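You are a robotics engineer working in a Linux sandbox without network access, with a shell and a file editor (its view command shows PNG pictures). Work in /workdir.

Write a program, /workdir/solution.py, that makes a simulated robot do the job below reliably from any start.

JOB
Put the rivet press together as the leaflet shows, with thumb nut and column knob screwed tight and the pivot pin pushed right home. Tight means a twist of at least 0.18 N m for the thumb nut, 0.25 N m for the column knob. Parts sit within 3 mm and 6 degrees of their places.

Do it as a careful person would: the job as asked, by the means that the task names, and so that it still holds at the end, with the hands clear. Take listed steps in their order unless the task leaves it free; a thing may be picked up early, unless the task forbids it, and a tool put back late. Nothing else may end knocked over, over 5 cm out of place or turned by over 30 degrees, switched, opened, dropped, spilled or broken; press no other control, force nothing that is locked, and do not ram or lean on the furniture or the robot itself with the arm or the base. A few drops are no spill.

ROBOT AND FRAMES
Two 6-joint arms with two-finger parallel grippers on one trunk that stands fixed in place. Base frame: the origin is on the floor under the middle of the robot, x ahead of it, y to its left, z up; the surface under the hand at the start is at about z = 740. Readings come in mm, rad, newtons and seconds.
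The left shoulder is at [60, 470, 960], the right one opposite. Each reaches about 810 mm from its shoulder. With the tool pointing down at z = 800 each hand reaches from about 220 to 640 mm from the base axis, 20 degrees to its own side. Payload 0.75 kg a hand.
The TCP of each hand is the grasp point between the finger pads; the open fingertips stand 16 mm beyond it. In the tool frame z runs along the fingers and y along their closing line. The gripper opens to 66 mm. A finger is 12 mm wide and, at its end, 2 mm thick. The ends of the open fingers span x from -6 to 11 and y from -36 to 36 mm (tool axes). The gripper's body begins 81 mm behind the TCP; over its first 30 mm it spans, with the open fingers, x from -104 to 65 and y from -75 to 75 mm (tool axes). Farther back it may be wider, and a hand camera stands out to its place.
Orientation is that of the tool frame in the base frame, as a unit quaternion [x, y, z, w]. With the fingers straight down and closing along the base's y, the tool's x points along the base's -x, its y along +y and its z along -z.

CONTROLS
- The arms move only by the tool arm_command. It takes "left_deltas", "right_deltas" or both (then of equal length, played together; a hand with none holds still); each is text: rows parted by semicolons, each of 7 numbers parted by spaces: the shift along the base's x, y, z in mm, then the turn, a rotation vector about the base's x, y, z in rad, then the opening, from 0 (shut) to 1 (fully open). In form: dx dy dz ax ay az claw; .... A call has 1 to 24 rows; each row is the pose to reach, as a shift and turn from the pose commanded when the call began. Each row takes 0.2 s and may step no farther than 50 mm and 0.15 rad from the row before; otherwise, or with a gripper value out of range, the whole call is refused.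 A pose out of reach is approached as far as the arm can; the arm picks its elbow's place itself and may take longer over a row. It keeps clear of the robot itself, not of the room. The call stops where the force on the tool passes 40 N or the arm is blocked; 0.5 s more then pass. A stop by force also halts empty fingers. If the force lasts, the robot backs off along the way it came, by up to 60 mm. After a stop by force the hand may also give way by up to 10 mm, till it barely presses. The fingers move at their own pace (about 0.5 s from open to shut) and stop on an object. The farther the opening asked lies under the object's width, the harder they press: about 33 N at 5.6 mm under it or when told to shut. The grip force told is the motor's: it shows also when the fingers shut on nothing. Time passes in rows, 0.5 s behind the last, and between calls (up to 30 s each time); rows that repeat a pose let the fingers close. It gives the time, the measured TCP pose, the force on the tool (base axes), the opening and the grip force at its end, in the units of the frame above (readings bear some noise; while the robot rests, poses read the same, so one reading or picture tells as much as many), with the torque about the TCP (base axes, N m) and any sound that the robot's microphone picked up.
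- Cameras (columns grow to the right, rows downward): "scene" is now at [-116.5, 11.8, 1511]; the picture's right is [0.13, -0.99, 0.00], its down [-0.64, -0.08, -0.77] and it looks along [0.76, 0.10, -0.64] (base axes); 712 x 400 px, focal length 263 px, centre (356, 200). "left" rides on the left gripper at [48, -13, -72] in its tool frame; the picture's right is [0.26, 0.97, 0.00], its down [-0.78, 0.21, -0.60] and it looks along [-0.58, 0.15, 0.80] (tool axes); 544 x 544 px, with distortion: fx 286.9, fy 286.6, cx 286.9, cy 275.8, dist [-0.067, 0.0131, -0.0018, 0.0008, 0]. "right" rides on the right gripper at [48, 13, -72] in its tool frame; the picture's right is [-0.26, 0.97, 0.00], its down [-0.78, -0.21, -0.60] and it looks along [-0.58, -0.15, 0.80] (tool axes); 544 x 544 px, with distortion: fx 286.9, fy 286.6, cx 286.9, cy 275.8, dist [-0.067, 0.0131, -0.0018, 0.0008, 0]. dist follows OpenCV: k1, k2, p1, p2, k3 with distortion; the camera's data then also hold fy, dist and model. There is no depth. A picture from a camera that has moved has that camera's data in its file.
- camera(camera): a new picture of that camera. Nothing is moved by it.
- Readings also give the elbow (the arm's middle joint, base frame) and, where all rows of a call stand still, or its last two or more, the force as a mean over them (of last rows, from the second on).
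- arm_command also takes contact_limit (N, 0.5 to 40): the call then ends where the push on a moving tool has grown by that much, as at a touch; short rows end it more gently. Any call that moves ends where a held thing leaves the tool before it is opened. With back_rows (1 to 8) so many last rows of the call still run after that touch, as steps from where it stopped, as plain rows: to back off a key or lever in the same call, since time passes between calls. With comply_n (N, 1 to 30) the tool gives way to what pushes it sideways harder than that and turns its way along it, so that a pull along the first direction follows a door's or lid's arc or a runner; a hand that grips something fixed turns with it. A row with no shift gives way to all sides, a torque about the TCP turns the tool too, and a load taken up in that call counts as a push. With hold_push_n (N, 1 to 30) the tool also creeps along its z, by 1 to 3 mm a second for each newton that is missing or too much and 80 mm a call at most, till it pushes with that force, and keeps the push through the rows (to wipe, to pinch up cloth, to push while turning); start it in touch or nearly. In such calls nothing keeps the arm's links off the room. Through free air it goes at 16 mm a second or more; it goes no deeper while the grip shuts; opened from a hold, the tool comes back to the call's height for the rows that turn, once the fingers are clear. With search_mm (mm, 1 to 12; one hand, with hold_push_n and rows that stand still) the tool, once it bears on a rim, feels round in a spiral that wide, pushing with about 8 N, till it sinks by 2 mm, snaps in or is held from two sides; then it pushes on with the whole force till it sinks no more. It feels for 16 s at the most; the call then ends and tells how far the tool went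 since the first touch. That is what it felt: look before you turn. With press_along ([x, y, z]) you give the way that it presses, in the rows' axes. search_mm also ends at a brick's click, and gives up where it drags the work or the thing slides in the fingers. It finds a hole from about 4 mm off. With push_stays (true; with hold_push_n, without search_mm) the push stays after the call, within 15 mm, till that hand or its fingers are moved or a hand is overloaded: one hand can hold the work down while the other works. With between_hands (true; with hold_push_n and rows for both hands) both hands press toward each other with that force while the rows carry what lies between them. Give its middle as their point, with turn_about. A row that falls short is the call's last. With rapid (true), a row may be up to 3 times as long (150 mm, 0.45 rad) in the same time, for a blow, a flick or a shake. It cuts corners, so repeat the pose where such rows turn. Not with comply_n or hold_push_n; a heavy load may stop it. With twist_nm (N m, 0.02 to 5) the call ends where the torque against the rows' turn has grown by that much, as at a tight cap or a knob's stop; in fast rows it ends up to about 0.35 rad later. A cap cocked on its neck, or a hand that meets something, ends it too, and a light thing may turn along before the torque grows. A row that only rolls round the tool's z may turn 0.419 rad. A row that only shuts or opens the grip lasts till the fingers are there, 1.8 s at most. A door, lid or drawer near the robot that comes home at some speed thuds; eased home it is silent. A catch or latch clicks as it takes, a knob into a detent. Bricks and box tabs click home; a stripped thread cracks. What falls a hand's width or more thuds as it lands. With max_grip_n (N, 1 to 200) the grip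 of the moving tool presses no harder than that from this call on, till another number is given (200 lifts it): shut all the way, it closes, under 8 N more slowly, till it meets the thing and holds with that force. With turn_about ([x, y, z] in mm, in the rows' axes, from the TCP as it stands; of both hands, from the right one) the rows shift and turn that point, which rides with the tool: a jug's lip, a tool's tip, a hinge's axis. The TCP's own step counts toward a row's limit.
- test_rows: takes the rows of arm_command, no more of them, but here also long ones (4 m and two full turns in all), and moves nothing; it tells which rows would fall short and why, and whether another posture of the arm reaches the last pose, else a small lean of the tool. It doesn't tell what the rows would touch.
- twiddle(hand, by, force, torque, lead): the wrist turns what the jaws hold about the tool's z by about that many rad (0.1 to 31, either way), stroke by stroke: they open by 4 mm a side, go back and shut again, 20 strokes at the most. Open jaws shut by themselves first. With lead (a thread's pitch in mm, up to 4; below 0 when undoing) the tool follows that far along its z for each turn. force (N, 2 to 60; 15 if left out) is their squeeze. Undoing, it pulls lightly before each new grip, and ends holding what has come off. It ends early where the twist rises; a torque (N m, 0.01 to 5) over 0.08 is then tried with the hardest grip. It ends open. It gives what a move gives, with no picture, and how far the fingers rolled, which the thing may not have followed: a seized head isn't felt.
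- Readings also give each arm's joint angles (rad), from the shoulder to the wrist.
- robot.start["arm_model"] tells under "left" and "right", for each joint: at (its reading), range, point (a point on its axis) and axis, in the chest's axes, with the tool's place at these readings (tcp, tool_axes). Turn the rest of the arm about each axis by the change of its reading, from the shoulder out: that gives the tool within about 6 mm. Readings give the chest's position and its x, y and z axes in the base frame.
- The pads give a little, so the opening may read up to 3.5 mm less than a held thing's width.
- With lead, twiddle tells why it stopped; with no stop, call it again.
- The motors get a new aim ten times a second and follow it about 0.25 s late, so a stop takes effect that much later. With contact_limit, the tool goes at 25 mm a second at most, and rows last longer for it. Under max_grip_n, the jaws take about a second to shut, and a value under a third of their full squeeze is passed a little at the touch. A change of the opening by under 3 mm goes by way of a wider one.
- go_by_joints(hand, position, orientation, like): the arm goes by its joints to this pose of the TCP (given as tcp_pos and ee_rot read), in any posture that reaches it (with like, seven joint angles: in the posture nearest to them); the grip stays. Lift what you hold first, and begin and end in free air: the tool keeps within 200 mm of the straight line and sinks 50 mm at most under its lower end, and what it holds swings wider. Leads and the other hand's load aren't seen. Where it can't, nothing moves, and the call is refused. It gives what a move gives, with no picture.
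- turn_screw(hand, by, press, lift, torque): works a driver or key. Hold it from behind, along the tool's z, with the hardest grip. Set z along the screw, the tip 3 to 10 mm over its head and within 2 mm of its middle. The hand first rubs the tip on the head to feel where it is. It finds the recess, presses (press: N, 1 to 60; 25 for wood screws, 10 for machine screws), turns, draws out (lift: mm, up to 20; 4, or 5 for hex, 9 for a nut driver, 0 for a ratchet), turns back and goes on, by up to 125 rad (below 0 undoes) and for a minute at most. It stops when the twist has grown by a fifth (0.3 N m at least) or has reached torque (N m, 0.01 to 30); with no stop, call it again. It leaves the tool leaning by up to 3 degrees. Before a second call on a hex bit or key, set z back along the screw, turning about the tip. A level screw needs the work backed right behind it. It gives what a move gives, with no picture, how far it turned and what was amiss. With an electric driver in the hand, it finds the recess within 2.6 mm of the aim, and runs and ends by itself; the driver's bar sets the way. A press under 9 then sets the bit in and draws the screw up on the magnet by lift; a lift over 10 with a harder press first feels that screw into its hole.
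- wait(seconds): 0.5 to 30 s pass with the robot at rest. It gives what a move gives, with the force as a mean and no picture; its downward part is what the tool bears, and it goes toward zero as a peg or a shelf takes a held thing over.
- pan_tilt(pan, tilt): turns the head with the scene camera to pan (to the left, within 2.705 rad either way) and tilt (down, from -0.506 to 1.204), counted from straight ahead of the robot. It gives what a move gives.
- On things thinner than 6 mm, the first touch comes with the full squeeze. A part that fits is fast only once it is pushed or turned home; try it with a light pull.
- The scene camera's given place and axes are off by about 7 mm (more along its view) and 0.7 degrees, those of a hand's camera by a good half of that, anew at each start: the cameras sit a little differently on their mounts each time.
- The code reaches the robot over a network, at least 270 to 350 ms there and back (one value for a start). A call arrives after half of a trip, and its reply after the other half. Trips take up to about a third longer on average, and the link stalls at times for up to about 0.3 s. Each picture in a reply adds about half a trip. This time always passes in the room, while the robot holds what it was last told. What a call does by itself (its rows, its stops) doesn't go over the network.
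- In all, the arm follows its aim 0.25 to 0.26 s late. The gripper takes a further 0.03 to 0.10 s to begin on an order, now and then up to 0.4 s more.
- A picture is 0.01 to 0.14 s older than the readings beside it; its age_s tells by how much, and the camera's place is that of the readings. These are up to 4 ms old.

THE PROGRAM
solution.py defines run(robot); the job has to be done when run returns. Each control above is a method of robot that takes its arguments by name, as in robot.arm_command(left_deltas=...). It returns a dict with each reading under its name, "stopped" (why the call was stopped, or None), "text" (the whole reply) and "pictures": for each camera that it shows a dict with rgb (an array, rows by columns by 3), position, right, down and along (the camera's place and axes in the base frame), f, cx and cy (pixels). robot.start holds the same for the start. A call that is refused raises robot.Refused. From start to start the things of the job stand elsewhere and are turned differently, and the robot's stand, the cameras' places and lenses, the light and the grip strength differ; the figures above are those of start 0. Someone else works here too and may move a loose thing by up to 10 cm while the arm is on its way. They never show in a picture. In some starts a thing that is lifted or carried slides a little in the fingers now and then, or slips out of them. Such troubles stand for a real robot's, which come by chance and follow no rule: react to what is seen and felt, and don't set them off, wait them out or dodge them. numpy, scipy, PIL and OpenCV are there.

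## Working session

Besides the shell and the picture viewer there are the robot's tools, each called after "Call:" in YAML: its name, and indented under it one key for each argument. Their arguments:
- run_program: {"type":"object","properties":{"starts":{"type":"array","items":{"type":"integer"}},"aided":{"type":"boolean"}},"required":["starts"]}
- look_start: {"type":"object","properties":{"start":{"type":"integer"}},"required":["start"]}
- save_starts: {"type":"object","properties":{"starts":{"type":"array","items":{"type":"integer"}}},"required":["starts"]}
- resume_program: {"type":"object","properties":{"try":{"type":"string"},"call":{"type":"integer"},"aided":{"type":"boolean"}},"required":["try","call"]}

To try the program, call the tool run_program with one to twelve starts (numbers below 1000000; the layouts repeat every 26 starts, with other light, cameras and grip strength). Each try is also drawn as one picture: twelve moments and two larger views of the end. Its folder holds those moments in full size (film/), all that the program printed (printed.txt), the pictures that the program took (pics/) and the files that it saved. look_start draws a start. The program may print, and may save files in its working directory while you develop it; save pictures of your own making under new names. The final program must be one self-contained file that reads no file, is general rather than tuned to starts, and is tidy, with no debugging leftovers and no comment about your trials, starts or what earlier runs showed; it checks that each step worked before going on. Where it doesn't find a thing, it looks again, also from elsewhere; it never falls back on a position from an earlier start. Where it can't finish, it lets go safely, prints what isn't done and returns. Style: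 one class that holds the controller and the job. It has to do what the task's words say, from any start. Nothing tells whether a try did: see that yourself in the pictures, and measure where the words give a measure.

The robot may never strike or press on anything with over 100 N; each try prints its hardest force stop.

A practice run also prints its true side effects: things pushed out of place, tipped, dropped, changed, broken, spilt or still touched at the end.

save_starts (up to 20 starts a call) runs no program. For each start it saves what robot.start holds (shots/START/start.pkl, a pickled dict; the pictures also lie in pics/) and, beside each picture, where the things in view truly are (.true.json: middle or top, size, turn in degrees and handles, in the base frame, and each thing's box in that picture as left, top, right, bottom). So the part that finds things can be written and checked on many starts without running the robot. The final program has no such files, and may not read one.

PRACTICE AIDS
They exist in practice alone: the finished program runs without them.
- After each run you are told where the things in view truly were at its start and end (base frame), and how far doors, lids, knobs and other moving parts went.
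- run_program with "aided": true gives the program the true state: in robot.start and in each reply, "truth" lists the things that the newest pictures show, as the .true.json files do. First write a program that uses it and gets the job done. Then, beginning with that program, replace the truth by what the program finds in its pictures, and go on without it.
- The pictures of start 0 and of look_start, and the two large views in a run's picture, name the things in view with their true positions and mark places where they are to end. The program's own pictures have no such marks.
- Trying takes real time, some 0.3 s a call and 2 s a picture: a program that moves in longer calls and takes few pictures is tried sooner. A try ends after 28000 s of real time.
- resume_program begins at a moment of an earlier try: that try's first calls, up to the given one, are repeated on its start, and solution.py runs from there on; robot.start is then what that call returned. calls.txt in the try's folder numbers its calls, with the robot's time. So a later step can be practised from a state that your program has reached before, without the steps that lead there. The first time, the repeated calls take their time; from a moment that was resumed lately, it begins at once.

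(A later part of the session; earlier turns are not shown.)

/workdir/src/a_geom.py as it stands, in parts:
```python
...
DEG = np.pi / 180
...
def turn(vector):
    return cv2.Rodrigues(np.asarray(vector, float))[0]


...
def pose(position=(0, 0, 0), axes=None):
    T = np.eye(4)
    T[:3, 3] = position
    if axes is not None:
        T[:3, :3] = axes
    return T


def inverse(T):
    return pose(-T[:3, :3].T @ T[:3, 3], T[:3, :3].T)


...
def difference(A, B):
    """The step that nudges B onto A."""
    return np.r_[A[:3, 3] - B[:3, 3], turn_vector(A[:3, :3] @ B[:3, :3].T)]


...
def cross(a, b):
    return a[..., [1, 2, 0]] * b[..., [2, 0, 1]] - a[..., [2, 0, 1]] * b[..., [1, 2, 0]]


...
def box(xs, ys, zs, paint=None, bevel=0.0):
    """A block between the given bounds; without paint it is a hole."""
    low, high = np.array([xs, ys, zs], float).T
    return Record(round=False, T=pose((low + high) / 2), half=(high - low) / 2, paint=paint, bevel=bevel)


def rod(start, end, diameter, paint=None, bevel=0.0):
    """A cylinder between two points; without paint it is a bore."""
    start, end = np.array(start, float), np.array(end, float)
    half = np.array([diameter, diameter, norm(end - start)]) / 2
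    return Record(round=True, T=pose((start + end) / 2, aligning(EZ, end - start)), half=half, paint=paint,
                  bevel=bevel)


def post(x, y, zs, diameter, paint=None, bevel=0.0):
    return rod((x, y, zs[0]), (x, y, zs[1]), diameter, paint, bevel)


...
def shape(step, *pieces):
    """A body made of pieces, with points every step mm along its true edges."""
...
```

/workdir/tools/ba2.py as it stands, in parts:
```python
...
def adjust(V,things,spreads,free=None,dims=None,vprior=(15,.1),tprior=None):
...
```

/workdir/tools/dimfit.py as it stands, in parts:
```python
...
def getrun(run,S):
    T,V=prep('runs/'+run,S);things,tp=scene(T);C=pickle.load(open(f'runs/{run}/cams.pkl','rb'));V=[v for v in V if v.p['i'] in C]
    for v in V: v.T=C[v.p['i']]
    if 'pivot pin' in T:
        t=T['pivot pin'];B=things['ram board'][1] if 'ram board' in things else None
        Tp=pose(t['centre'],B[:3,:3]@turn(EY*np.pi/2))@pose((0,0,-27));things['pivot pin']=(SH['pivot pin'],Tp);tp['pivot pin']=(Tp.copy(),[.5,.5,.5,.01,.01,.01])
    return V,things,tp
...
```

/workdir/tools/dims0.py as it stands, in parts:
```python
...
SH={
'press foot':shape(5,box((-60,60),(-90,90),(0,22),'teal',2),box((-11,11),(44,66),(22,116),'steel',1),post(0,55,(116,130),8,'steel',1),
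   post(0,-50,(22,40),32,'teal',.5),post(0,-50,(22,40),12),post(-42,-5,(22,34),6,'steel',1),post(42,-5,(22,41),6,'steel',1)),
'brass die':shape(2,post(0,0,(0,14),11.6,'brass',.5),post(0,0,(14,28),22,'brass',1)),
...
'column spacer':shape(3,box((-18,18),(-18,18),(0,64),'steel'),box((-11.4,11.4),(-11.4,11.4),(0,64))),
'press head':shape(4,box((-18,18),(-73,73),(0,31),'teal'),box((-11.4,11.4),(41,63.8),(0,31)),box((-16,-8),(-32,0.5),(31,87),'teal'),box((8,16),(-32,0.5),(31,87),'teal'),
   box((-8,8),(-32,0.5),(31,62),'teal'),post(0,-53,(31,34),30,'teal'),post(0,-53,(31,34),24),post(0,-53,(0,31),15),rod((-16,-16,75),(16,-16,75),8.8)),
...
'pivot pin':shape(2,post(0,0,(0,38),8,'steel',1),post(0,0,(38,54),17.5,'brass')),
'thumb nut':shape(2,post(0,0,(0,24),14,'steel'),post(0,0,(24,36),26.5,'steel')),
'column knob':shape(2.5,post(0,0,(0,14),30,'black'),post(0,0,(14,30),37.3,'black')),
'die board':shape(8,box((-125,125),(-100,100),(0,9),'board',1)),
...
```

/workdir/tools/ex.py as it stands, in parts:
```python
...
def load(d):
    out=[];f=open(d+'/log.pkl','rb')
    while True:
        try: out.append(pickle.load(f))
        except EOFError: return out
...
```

View /workdir/v/a.png

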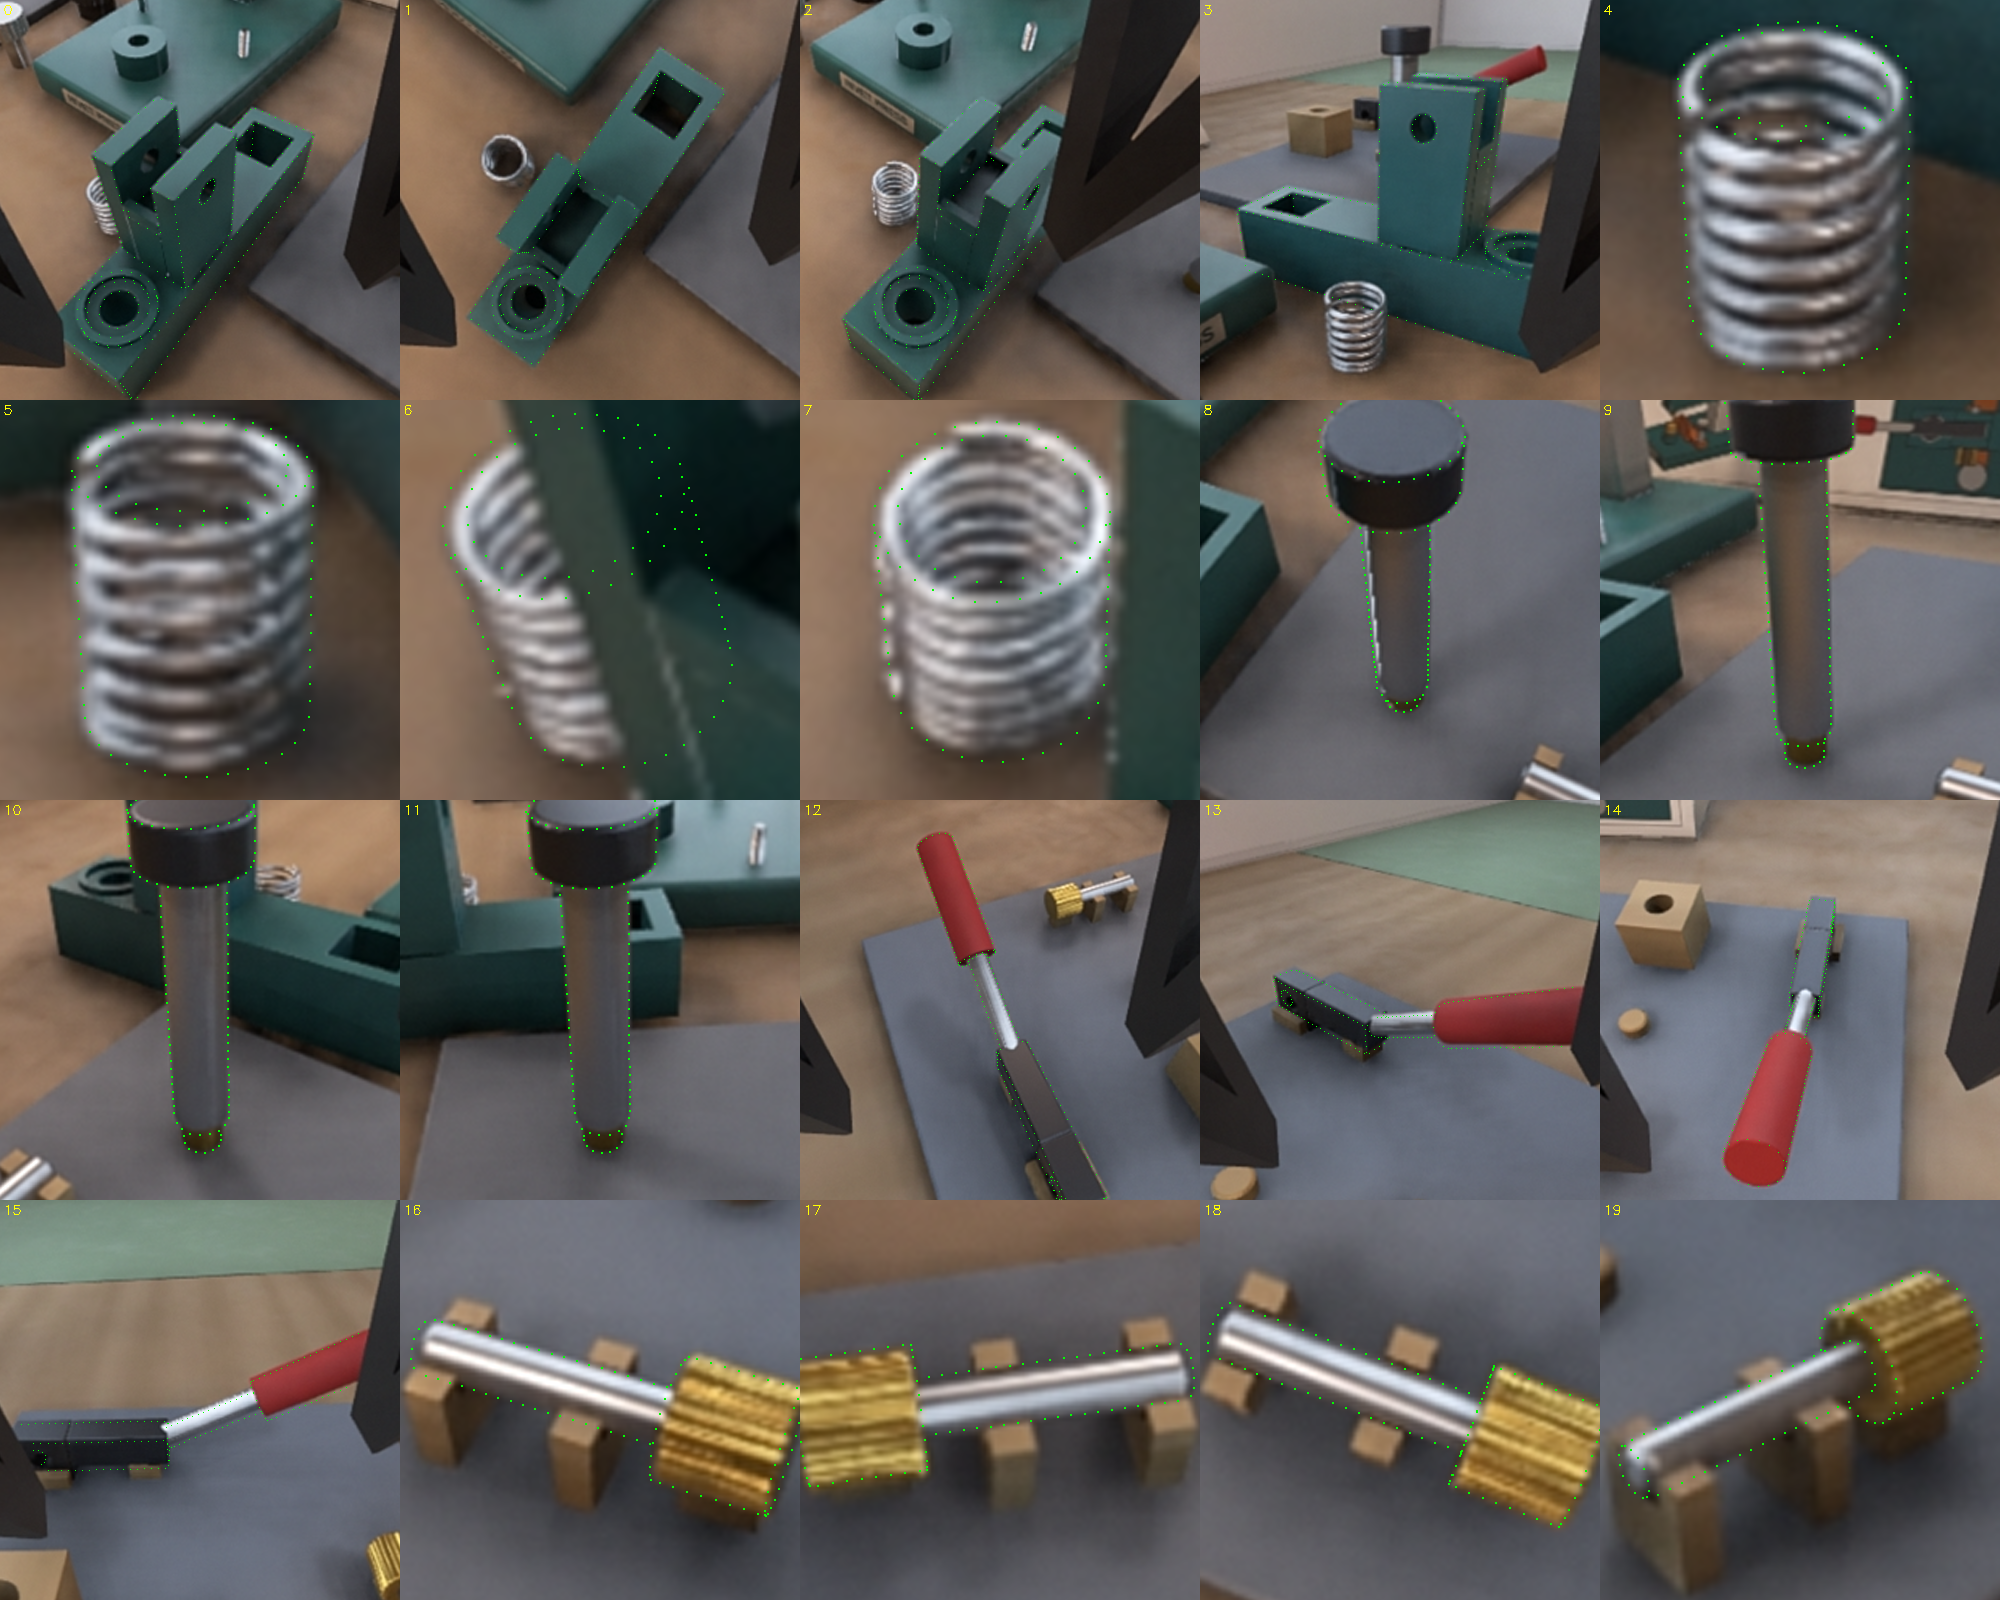

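```bash
cd /workdir; python3 - <<'E'
s=open('tools/dims0.py').read()
import re
a=s.index("'press head'");b=s.index("'thumb nut'")
s=s[:a]+"""'press head':shape(4,box((-18,18),(-73.3,72.7),(0,31.7),'teal'),box((-11.4,11.4),(41.2,64),(0,31.7)),box((-16,-7.7),(-31.7,0.7),(31.7,87),'teal'),box((7.7,16),(-31.7,0.7),(31.7,87),'teal'),
   box((-7.7,7.7),(-31.7,0.7),(31.7,63),'teal'),post(0,-52.6,(31.7,34.7),30.7,'teal'),post(0,-52.6,(31.7,34.7),24.7),post(0,-52.6,(0,31.7),14.6),rod((-16,-15.6,75.2),(16,-15.6,75.2),8.8)),
'return spring':shape(2,post(0,0,(0.5,26),21,'steel',1),post(0,0,(0.5,26),17)),
'press ram':shape(2.5,post(0,0,(0,9),10.6,'brass'),post(0,0,(9,78),13.8,'steel',.5),post(0,0,(78,90),24.8,'black',1)),
'press lever':shape(3,box((-6.8,6.8),(14,82),(8.5,24.5),'black'),rod((0,14,20),(0,-26,39),9,'steel'),rod((0,-26,39),(0,-78,66),17.8,'red'),rod((-6.8,71.5,15),(6.8,71.5,15),8.8)),
'pivot pin':shape(2,post(0,0,(0,38),7.6,'steel',1),post(0,0,(38,54),17,'brass')),
"""+s[b:]
s=s.replace("(22,34),6","(22,35),6").replace("(22,41),6","(22,40),5.6").replace("(116,130),8","(116,130),7.5").replace("(0,14),30,","(0,14),29.6,")
open('tools/dims0.py','w').write(s)
E
cat > tools/errs.py <<'E'
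from dimfit import *
if __name__=='__main__':
  out={}
  for run,S in(('007_start20',20),('007_start10',10),('007_start8',8),('008_start20',20)):
    V,things,tp=getrun(run,S);adjust(V,things,(3,2,1.5,1,1),tprior=tp)
    for v in V:
        if v.q>.4: out.setdefault((S,v.h),[]).append((run,v.p['i'],v.read,v.T@inverse(v.mount),v.cov,v.T,v.p['r']))
  pickle.dump(out,open('v/errs.pkl','wb'))
E
python3 tools/errs.py; cat > /tmp/t.py <<'E'
import sys;sys.path[:0]=['/workdir/tools','/workdir/src']
from ba2 import *
D=pickle.load(open('v/errs.pkl','rb'))
def grav(h,q):
    P,R,O,A=fk(h,q,True);t=np.zeros(6)
    ms=[(1,0.8,(O[1]+O[2])/2),(2,0.7,(O[2]+O[3])/2),(4,0.3,P-160*R[:,2]),(5,0.5,P-100*R[:,2]-15*R[:,0])]
    for j0,m,c in ms:
        for j in range(j0+1): t[j]+=A[j]@np.cross(c-O[j],[0,0,-9.81*m])/1000
    return t
for key,L in D.items():
    h=key[1]
    if len(L)<8: continue
    Q=[ik(h,l[2][:3,3],l[2][:3,:3]) for l in L];G=[grav(h,q) for q in Q]
    def model(x,i):
        q=Q[i]+x[:6]*DEG+x[6:12]*DEG*G[i]+x[12:18]*DEG*np.tanh(G[i]*10);P,R=fk(h,q);T=pose(P,R)
        return pose(x[18:21],turn(x[21:24]*DEG))@T@pose(x[24:27],turn(x[27:30]*DEG))
    for name,sig in (('offsets',[5]*6+[1e-4]*24),('off+tool',[5]*6+[1e-4]*18+[5]*6),('off+tool+base',[5]*6+[1e-4]*12+[5]*3+[1]*3+[5]*6),('+grav',[5]*6+[2]*6+[1e-4]*6+[5]*3+[1]*3+[5]*6),('+sign',[5]*6+[2]*6+[1]*6+[5]*3+[1]*3+[5]*6)):
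        def res(x): return np.r_[np.concatenate([difference(L[i][3],model(x,i))*[1,1,1,200,200,200] for i in range(len(L))]),x/sig]
        s=least_squares(res,np.zeros(30),loss='soft_l1');r=s.fun[:-30].reshape(-1,6)*[1,1,1,.286,.286,.286]
        print(key,name,'rms',np.sqrt((r**2).mean(0)))
        if name in('off+tool','+sign'): print('    ',s.x[:6],s.x[6:12],s.x[12:18],'\n    ',s.x[18:24],s.x[24:])
E
python3 /tmp/t.py
```

```text
(20, 'left') offsets rms [1.42 2.15 2.39 0.69 0.46 0.21]
(20, 'left') off+tool rms [1.6  1.57 1.97 0.66 0.44 0.21]
     [-1.75 -0.79  1.16  5.03 -1.71  0.62] [ 0.  0.  0.  0. -0.  0.] [ 0. -0.  0.  0. -0.  0.] 
     [-0.  0. -0. -0. -0.  0.] [ 1.27 -0.91 -2.82  0.13 -0.18 -0.62]
(20, 'left') off+tool+base rms [0.95 0.88 1.49 0.69 0.41 0.19]
(20, 'left') +grav rms [0.96 0.84 1.51 0.68 0.41 0.19]
(20, 'left') +sign rms [0.95 0.85 1.51 0.68 0.4  0.19]
     [-0.99 -0.76  0.49  4.74 -0.98  0.77] [ 0.    0.05 -0.19  0.43 -0.41  0.09] [ 0.   -0.03  0.02 -0.2   0.08  0.23] 
     [-1.86 -1.92 -1.2  -0.24  0.18  0.65] [ 0.77 -0.   -2.5   0.03  0.02 -0.77]
(10, 'left') offsets rms [2.84 3.86 1.12 0.34 0.37 0.13]
(10, 'left') off+tool rms [0.57 0.51 0.43 0.23 0.21 0.1 ]
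     [-1.21 -0.57  0.74  3.19 -0.76  0.38] [-0.  0.  0. -0. -0. -0.] [ 0. -0.  0. -0. -0. -0.] 
     [-0.  0.  0. -0. -0.  0.] [-2.23  3.25  6.06  0.08 -0.25 -0.39]
(10, 'left') off+tool+base rms [0.32 0.39 0.31 0.22 0.21 0.1 ]
(10, 'left') +grav rms [0.29 0.35 0.3  0.23 0.2  0.1 ]
(10, 'left') +sign rms [0.29 0.36 0.3  0.23 0.21 0.09]
     [-1.12 -0.33  0.66  3.16 -0.65  0.49] [ 0.    0.03 -0.13  0.36 -0.06 -0.04] [ 0.   -0.01  0.03 -0.12  0.02 -0.11] 
     [ 0.57  0.56  0.99 -0.1  -0.16 -0.12] [-2.23  3.13  6.15  0.05 -0.21 -0.5 ]
(8, 'right') offsets rms [0.87 0.65 0.8  0.18 0.23 0.08]
(8, 'right') off+tool rms [0.58 0.47 0.68 0.11 0.15 0.07]
     [-0.34  0.1  -0.05  0.54  0.36  0.43] [-0.  0. -0. -0. -0.  0.] [ 0.  0. -0. -0. -0.  0.] 
     [ 0. -0.  0.  0.  0.  0.] [ 0.57 -0.16 -1.43 -0.03 -0.22  0.43]
(8, 'right') off+tool+base rms [0.25 0.36 0.49 0.1  0.15 0.06]
(8, 'right') +grav rms [0.24 0.31 0.48 0.1  0.15 0.06]
(8, 'right') +sign rms [0.25 0.31 0.48 0.09 0.15 0.06]
     [-0.4   0.31  0.45  0.63  0.12  0.53] [ 0.    0.   -0.14 -0.74 -0.17 -0.01] [ 0.    0.01  0.02  0.11 -0.02 -0.04] 
     [ 1.27 -2.65  1.72 -0.03 -0.15  0.3 ] [ 0.48  0.33 -0.87 -0.04 -0.21  0.53]
```

```bash
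cd /workdir; ls; ls tools src runs; wc -l src/* tools/*
```

```text
pics
runs
shots
solution.py
src
start0
tools
v
runs:
002_start1
004_start1
005_start1
006_start24
007_start10
007_start20
007_start8
008_start20

src:
a_geom.py
b_see.py

tools:
__pycache__
ba.py
ba2.py
dimfit.py
dims0.py
errs.py
ex.py
fingerfit.py
geo.py
kin.py
loc.py
pv.py
sheet.py
truths.py
    208 src/a_geom.py
    149 src/b_see.py
      0 tools/__pycache__
     38 tools/ba.py
     80 tools/ba2.py
     35 tools/dimfit.py
     18 tools/dims0.py
      8 tools/errs.py
     97 tools/ex.py
     45 tools/fingerfit.py
     13 tools/geo.py
     27 tools/kin.py
     30 tools/loc.py
     13 tools/pv.py
     15 tools/sheet.py
     12 tools/truths.py
    788 totalwc: tools/__pycache__: Is a directory
```

```bash
cd /workdir; cat src/a_geom.py src/b_see.py
```

```text
"""Assembles the rivet press with two soft arms, guided by the hand cameras.

Lengths are in mm and angles in rad. A pose is a 4 x 4 matrix in the base frame.
"""
from types import SimpleNamespace as Record

import cv2
import numpy as np
from scipy.spatial.transform import Rotation

EX, EY, EZ = np.eye(3)
DEG = np.pi / 180


# ---------------------------------------------------------------- poses

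def turn(vector):
    return cv2.Rodrigues(np.asarray(vector, float))[0]


def turn_vector(matrix):
    return Rotation.from_matrix(matrix).as_rotvec()


def pose(position=(0, 0, 0), axes=None):
    T = np.eye(4)
    T[:3, 3] = position
    if axes is not None:
        T[:3, :3] = axes
    return T


def inverse(T):
    return pose(-T[:3, :3].T @ T[:3, 3], T[:3, :3].T)


def apply(T, points):
    return np.asarray(points, float) @ T[:3, :3].T + T[:3, 3]


def shifted(T, shift):
    return pose(T[:3, 3] + shift, T[:3, :3])


def nudged(T, step):
    """T shifted by step[:3] and turned about its own origin by step[3:], both in base axes."""
    return pose(T[:3, 3] + step[:3], turn(step[3:]) @ T[:3, :3])


def difference(A, B):
    """The step that nudges B onto A."""
    return np.r_[A[:3, 3] - B[:3, 3], turn_vector(A[:3, :3] @ B[:3, :3].T)]


def unit(v):
    v = np.asarray(v, float)
    return v / np.maximum(np.linalg.norm(v, axis=-1, keepdims=True), 1e-12)


def norm(v):
    return float(np.linalg.norm(v))


def cross(a, b):
    return a[..., [1, 2, 0]] * b[..., [2, 0, 1]] - a[..., [2, 0, 1]] * b[..., [1, 2, 0]]


def angle_between(a, b):
    return float(np.arccos(np.clip(unit(a) @ unit(b), -1, 1)))


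def aligning(a, b):
    """The least rotation that takes direction a to direction b."""
    axis = cross(unit(a), unit(b))
    if norm(axis) < 1e-9:
        axis = cross(unit(a), EX if abs(unit(a)[0]) < 0.9 else EY)
    return turn(unit(axis) * angle_between(a, b))


# ---------------------------------------------------------------- shapes

def box(xs, ys, zs, paint=None, bevel=0.0):
    """A block between the given bounds; without paint it is a hole."""
    low, high = np.array([xs, ys, zs], float).T
    return Record(round=False, T=pose((low + high) / 2), half=(high - low) / 2, paint=paint, bevel=bevel)


def rod(start, end, diameter, paint=None, bevel=0.0):
    """A cylinder between two points; without paint it is a bore."""
    start, end = np.array(start, float), np.array(end, float)
    half = np.array([diameter, diameter, norm(end - start)]) / 2
    return Record(round=True, T=pose((start + end) / 2, aligning(EZ, end - start)), half=half, paint=paint,
                  bevel=bevel)


def post(x, y, zs, diameter, paint=None, bevel=0.0):
    return rod((x, y, zs[0]), (x, y, zs[1]), diameter, paint, bevel)


def piece_distance(piece, points):
    """Signed distance of points from one piece."""
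    d = np.abs((points - piece.T[:3, 3]) @ piece.T[:3, :3])
    if piece.round:
        d = np.stack([np.hypot(d[:, 0], d[:, 1]) - piece.half[0], d[:, 2] - piece.half[2]], 1)
    else:
        d = d - piece.half
    return np.sqrt((np.maximum(d, 0) ** 2).sum(1)) + np.minimum(d.max(1), 0)


def filled(pieces, points):
    solid = np.any([piece_distance(p, points) < 0 for p in pieces if p.paint], 0)
    for p in pieces:
        if not p.paint:
            solid &= piece_distance(p, points) > 0
    return solid


def piece_edges(piece, step):
    """Rows of (point, normal of one face, normal of the other) along the edges of a piece."""
    rows = []
    if piece.round:
        a = np.linspace(0, 2 * np.pi, max(14, int(2 * np.pi * piece.half[0] / step)), endpoint=False)
        out = np.stack([np.cos(a), np.sin(a), 0 * a], 1)
        for up in (EZ, -EZ):
            rows.append(np.stack([(out + up) * piece.half, out, up + 0 * out], 1))
    else:
        for k in range(3):
            n = max(2, int(2 * piece.half[k] / step))
            along = np.outer((np.arange(n) + 0.5) / n * 2 - 1, np.eye(3)[k])
            for one in np.outer((1, -1), np.eye(3)[k - 1]):
                for other in np.outer((1, -1), np.eye(3)[k - 2]):
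                    rows.append(np.stack([(along + one + other) * piece.half, one + 0 * along,
                                          other + 0 * along], 1))
    rows = np.vstack(rows) @ piece.T[:3, :3].T
    rows[:, 0] += piece.T[:3, 3]
    return rows


def shape(step, *pieces):
    """A body made of pieces, with points every step mm along its true edges."""
    rows = [piece_edges(p, min(step, 0.5 * p.half.max())) for p in pieces]
    owner = np.concatenate([np.full(len(r), i) for i, r in enumerate(rows)])
    point, one, other = np.vstack(rows).transpose(1, 0, 2)
    around = sum(filled(pieces, point + 0.2 * (a * one + b * other)).astype(int) for a in (1, -1) for b in (1, -1))
    keep = around % 2 == 1
    bevel = np.array([p.bevel for p in pieces])[owner] * (around == 1)
    low, high = point.min(0), point.max(0)
    return Record(pieces=pieces, step=step, point=point[keep], one=one[keep], other=other[keep],
                  bevel=bevel[keep], owner=owner[keep], convex=around[keep] == 1,
                  middle=(low + high) / 2, radius=norm(high - low) / 2)


def ray_span(piece, eye, rays):
    """Where rays from eye enter and leave a piece, in units of their length."""
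    o = (eye - piece.T[:3, 3]) @ piece.T[:3, :3]
    d = rays @ piece.T[:3, :3]
    d = np.where(np.abs(d) < 1e-9, 1e-9, d)
    a, b = (-piece.half - o) / d, (piece.half - o) / d
    near, far = np.minimum(a, b), np.maximum(a, b)
    if not piece.round:
        return near.max(1), far.min(1)
    flat = d[:, 0] ** 2 + d[:, 1] ** 2
    mid = -(d[:, :2] @ o[:2]) / flat
    square = mid ** 2 - (o[:2] @ o[:2] - piece.half[0] ** 2) / flat
    root = np.where(square > 0, np.sqrt(np.abs(square)), -1.0)
    return np.maximum(near[:, 2], mid - root), np.minimum(far[:, 2], mid + root)


def first_hit(body, eye, rays):
    """How far along each ray the body is met (inf if not), and which piece is met."""
    holes = [ray_span(p, eye, rays) for p in body.pieces if not p.paint]
    depth, owner = np.full(len(rays), np.inf), np.full(len(rays), -1)
    for i, p in enumerate(body.pieces):
        if p.paint:
            near, far = ray_span(p, eye, rays)
            for a, b in holes:
                near = np.where((a <= near + 1e-4) & (b > near), b, near)
            hit = (near < far - 1e-4) & (near > 0) & (near < depth)
            depth[hit], owner[hit] = near[hit], i
    return depth, owner


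def outline(body, eye):
    """Edge points of a body that an eye in its frame sees: points, tangents, outward normals, pieces, rim flags."""
    view = unit(eye - body.point)
    a, b = (view * body.one).sum(1), (view * body.other).sum(1)
    rim = (a * b < 0) & body.convex
    out = unit(np.where(rim[:, None], np.abs(b)[:, None] * body.one + np.abs(a)[:, None] * body.other,
                        body.one + body.other))
    keep = ~body.convex | (np.maximum(a, b) > 0)
    points = body.point + body.bevel[:, None] * (out - body.one - body.other)
    rows = [(body.point[keep], points[keep], cross(body.one, body.other)[keep], out[keep], body.owner[keep],
             rim[keep])]
    for i, p in enumerate(body.pieces):
        o = (eye - p.T[:3, 3]) @ p.T[:3, :3]
        if p.round and p.paint and np.hypot(o[0], o[1]) > p.half[0]:
            n = max(3, int(2 * p.half[2] / min(body.step, 2.5)))
            along = np.outer(((np.arange(n) + 0.5) / n * 2 - 1) * (p.half[2] - p.bevel), EZ)
            for side in (1, -1):
                a = np.arctan2(o[1], o[0]) + side * np.arccos(p.half[0] / np.hypot(o[0], o[1]))
                out = np.array([np.cos(a), np.sin(a), 0])
                points = apply(p.T, along + p.half[0] * out)
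                rows.append((points, points, np.tile(p.T[:3, 2], (n, 1)), np.tile(p.T[:3, :3] @ out, (n, 1)),
                             np.full(n, i), np.ones(n, bool)))
    sharp, *columns = [np.concatenate(c) for c in zip(*rows)]
    rays = sharp - eye
    seen = first_hit(body, eye, rays)[0] > 1 - 2.0 / np.linalg.norm(rays, axis=1)
    return [c[seen] for c in columns]
from a_geom import *


# ---------------------------------------------------------------- pictures

def develop(picture):
    """Undistorts a picture and prepares its colours and edges for measuring."""
    K = np.array([[picture["f"], 0, picture["cx"]], [0, picture.get("fy", picture["f"]), picture["cy"]], [0, 0, 1.0]])
    rgb = np.ascontiguousarray(picture["rgb"])
    if "dist" in picture:
        maps = cv2.initUndistortRectifyMap(K, np.array(picture["dist"], float), None, K, rgb.shape[1::-1],
                                           cv2.CV_32FC1)
        rgb = cv2.remap(rgb, *maps, cv2.INTER_CUBIC, borderMode=cv2.BORDER_REPLICATE)
    smooth = cv2.GaussianBlur(rgb.astype(np.float32), (0, 0), 0.7)
    light = cv2.GaussianBlur(smooth.mean(2), (0, 0), 5.0)[..., None] + 40
    gx, gy = (cv2.Scharr(smooth, -1, *order, scale=1 / 32) / np.sqrt(light * 140) * 140 for order in ((1, 0), (0, 1)))
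    tensor = np.dstack([(gx * gx).sum(2), (gx * gy).sum(2), (gy * gy).sum(2)])
    U, _, V = np.linalg.svd(np.stack([picture["right"], picture["down"], picture["along"]], 1))
    told = pose(picture["position"], U @ V)
    return Record(rgb=rgb, smooth=smooth, tensor=tensor, f=np.diag(K)[:2].copy(), centre=K[:2, 2].copy(), told=told,
                  T=told, clear=np.ones(rgb.shape[:2], bool), maps={})


def project(view, points):
    local = (points - view.T[:3, 3]) @ view.T[:3, :3]
    return local[..., :2] / np.maximum(local[..., 2:], 1) * view.f + view.centre, local[..., 2]


def rays_of(view, pixels):
    flat = (np.asarray(pixels, float) - view.centre) / view.f
    return np.concatenate([flat, np.ones_like(flat[..., :1])], -1) @ view.T[:3, :3].T


def in_sight(view, pixels, depth):
    height, width = view.clear.shape
    u, v = np.rint(pixels[..., 0]).astype(int), np.rint(pixels[..., 1]).astype(int)
    inside = (u > 2) & (u < width - 3) & (v > 2) & (v < height - 3) & (depth > 20)
    return inside & view.clear[np.clip(v, 0, height - 1), np.clip(u, 0, width - 1)]


def sample(image, pixels):
    return cv2.remap(image, pixels.astype(np.float32), None, cv2.INTER_LINEAR, borderMode=cv2.BORDER_REPLICATE)


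def crosswise(tensor, nx, ny):
    """Strength of the edges whose normal is (nx, ny)."""
    across = tensor[..., 0] * nx * nx + 2 * tensor[..., 1] * nx * ny + tensor[..., 2] * ny * ny
    along = tensor[..., 0] + tensor[..., 2] - across
    return np.sqrt(np.maximum(across - 2 * along, 0))


def trace(view, points, tangents):
    """Pixels of edge points, the edge normals there, and how far each moves along that normal per mm."""
    pixels, depth = project(view, points)
    step = project(view, points + 0.1 * tangents)[0] - pixels
    normal = unit(np.stack([step[:, 1], -step[:, 0]], 1))
    scaled = normal * view.f
    slope = np.c_[scaled, -((pixels - view.centre) * normal).sum(1)] / np.maximum(depth, 1)[:, None]
    return pixels, depth, normal, slope @ view.T[:3, :3].T


def edge_offsets(view, pixels, normal, spread):
    """How far along its normal the picture's edge lies from each pixel, and how much that can be trusted."""
    reach = np.ceil(2.5 * spread + 1)
    s = np.arange(-reach, reach + 0.1, 0.5 if spread < 2 else 1.0)
    side = np.stack([normal[:, 1], -normal[:, 0]], 1)[:, None]
    line = pixels[:, None] + s[None, :, None] * normal[:, None]
    tensor = (sample(view.tensor, line + side) + sample(view.tensor, line) + sample(view.tensor, line - side)) / 3
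    g = crosswise(tensor, normal[:, :1], normal[:, 1:])
    before, here, after = g[:, :-2], g[:, 1:-1], g[:, 2:]
    peak = (here >= before) & (here > after)
    where = s[1:-1] + (s[1] - s[0]) * 0.5 * (after - before) / np.maximum(2 * here - before - after, 1e-6) * peak
    weight = peak * here ** 2 / (here ** 2 + 36) * np.exp(-0.5 * (where / spread) ** 2)
    total = weight.sum(1)
    return (weight * where).sum(1) / np.maximum(total, 1e-9), np.minimum(total, 1)


def edge_maps(view, blur):
    """For each of 12 edge directions, how near an edge of that direction each pixel is (0 to 1)."""
    if blur not in view.maps:
        maps = []
        size = 2 * int(blur) + 1
        for a in np.arange(12) * np.pi / 12:
            g = crosswise(view.tensor, np.float32(np.cos(a)), np.float32(np.sin(a))) ** 2
            g = g / (g + 36) * view.clear
            if size > 1:
                g = cv2.dilate(g, cv2.getStructuringElement(cv2.MORPH_ELLIPSE, (size, size)))
            maps.append((255 * cv2.GaussianBlur(g, (0, 0), 0.5 + 0.5 * blur)).astype(np.uint8))
        view.maps[blur] = np.array(maps)
    return view.maps[blur]


def direction_bins(normal):
    return np.rint(np.arctan2(normal[:, 1], normal[:, 0]) / np.pi * 12).astype(int) % 12


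def hidden_by(body, T, eye, points, slack=1.5):
    """Which points the body at T hides from the eye."""
    rays = points - eye
    length = np.linalg.norm(rays, axis=1)
    to_body = apply(T, body.middle) - eye
    along = rays @ to_body / length
    near = (to_body @ to_body - along ** 2 < body.radius ** 2) & (along - body.radius < length)
    hidden = np.zeros(len(points), bool)
    if near.any():
        depth = first_hit(body, apply(inverse(T), eye), rays[near] @ T[:3, :3])[0]
        hidden[near] = depth < 1 - slack / length[near]
    return hidden


def visible_edges(view, body, T, others=()):
    """The body's edge points (in its own frame) that the view shows, given other (body, pose) pairs."""
    eye = view.T[:3, 3]
    points, tangents, out, owner, rim = outline(body, apply(inverse(T), eye))
    world = apply(T, points)
    keep = in_sight(view, *project(view, world))
    for other, place in others:
        if keep.any():
            keep[keep] = ~hidden_by(other, place, eye, world[keep])
    return Record(points=points[keep], tangents=tangents[keep], out=out[keep], owner=owner[keep], rim=rim[keep],
                  share=keep.mean() if len(keep) else 0.0)


# ---------------------------------------------------------------- fingers

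# Straight edges of a finger: tool x, distance behind the closed jaw's plane, tool z.
FINGER_LINES = np.array([[(7.5, 0.0, 16.2), (-2.1, 0.0, 16.0)], [(-2.2, 0.0, 15.8), (-26.1, 6.6, -50.6)],
                         [(7.6, 1.8, 17.8), (17.6, 23.1, -31.8)], [(1.6, 1.9, -0.8), (-17.4, 7.0, -54.0)]])
FINGER_HULLS = [np.array(h, float) for h in (
    [(7.6, 0, 16.3), (-2.2, 0, 16.3), (7.6, 1.5, 16.3), (-27.5, 7, -50), (-25.5, 7, -57), (17.5, 6, -36),
     (16.5, 25, -32), (17.5, 8, -58)],
    [(17.5, 6, -36), (16.5, 25, -32), (26.5, 6, -47), (28.5, 7, -53), (24.5, 7, -59), (24.5, 28, -45),
     (26.5, 28, -52), (22.5, 28, -58)],
    [(19.5, 7, -56), (-19.5, 7, -56), (19.5, 7, -80), (-19.5, 7, -80), (19.5, 28, -56), (19.5, 28, -80)])]


def on_fingers(points, gap):
    """The same points on both fingers, in the tool frame."""
    one = points + EY * gap / 2
    return one, one * (1, -1, 1)


def mask_fingers(view, tool, gap, margin=3):
    covered = np.zeros(view.clear.shape, np.uint8)
    for hull in FINGER_HULLS:
        for points in on_fingers(hull, gap):
            pixels = np.clip(project(view, apply(tool, points))[0], -3000, 3000)
            cv2.fillConvexPoly(covered, cv2.convexHull(np.rint(pixels).astype(np.int32)), 1)
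    view.clear = cv2.dilate(covered, np.ones((2 * margin + 1,) * 2, np.uint8)) == 0
```

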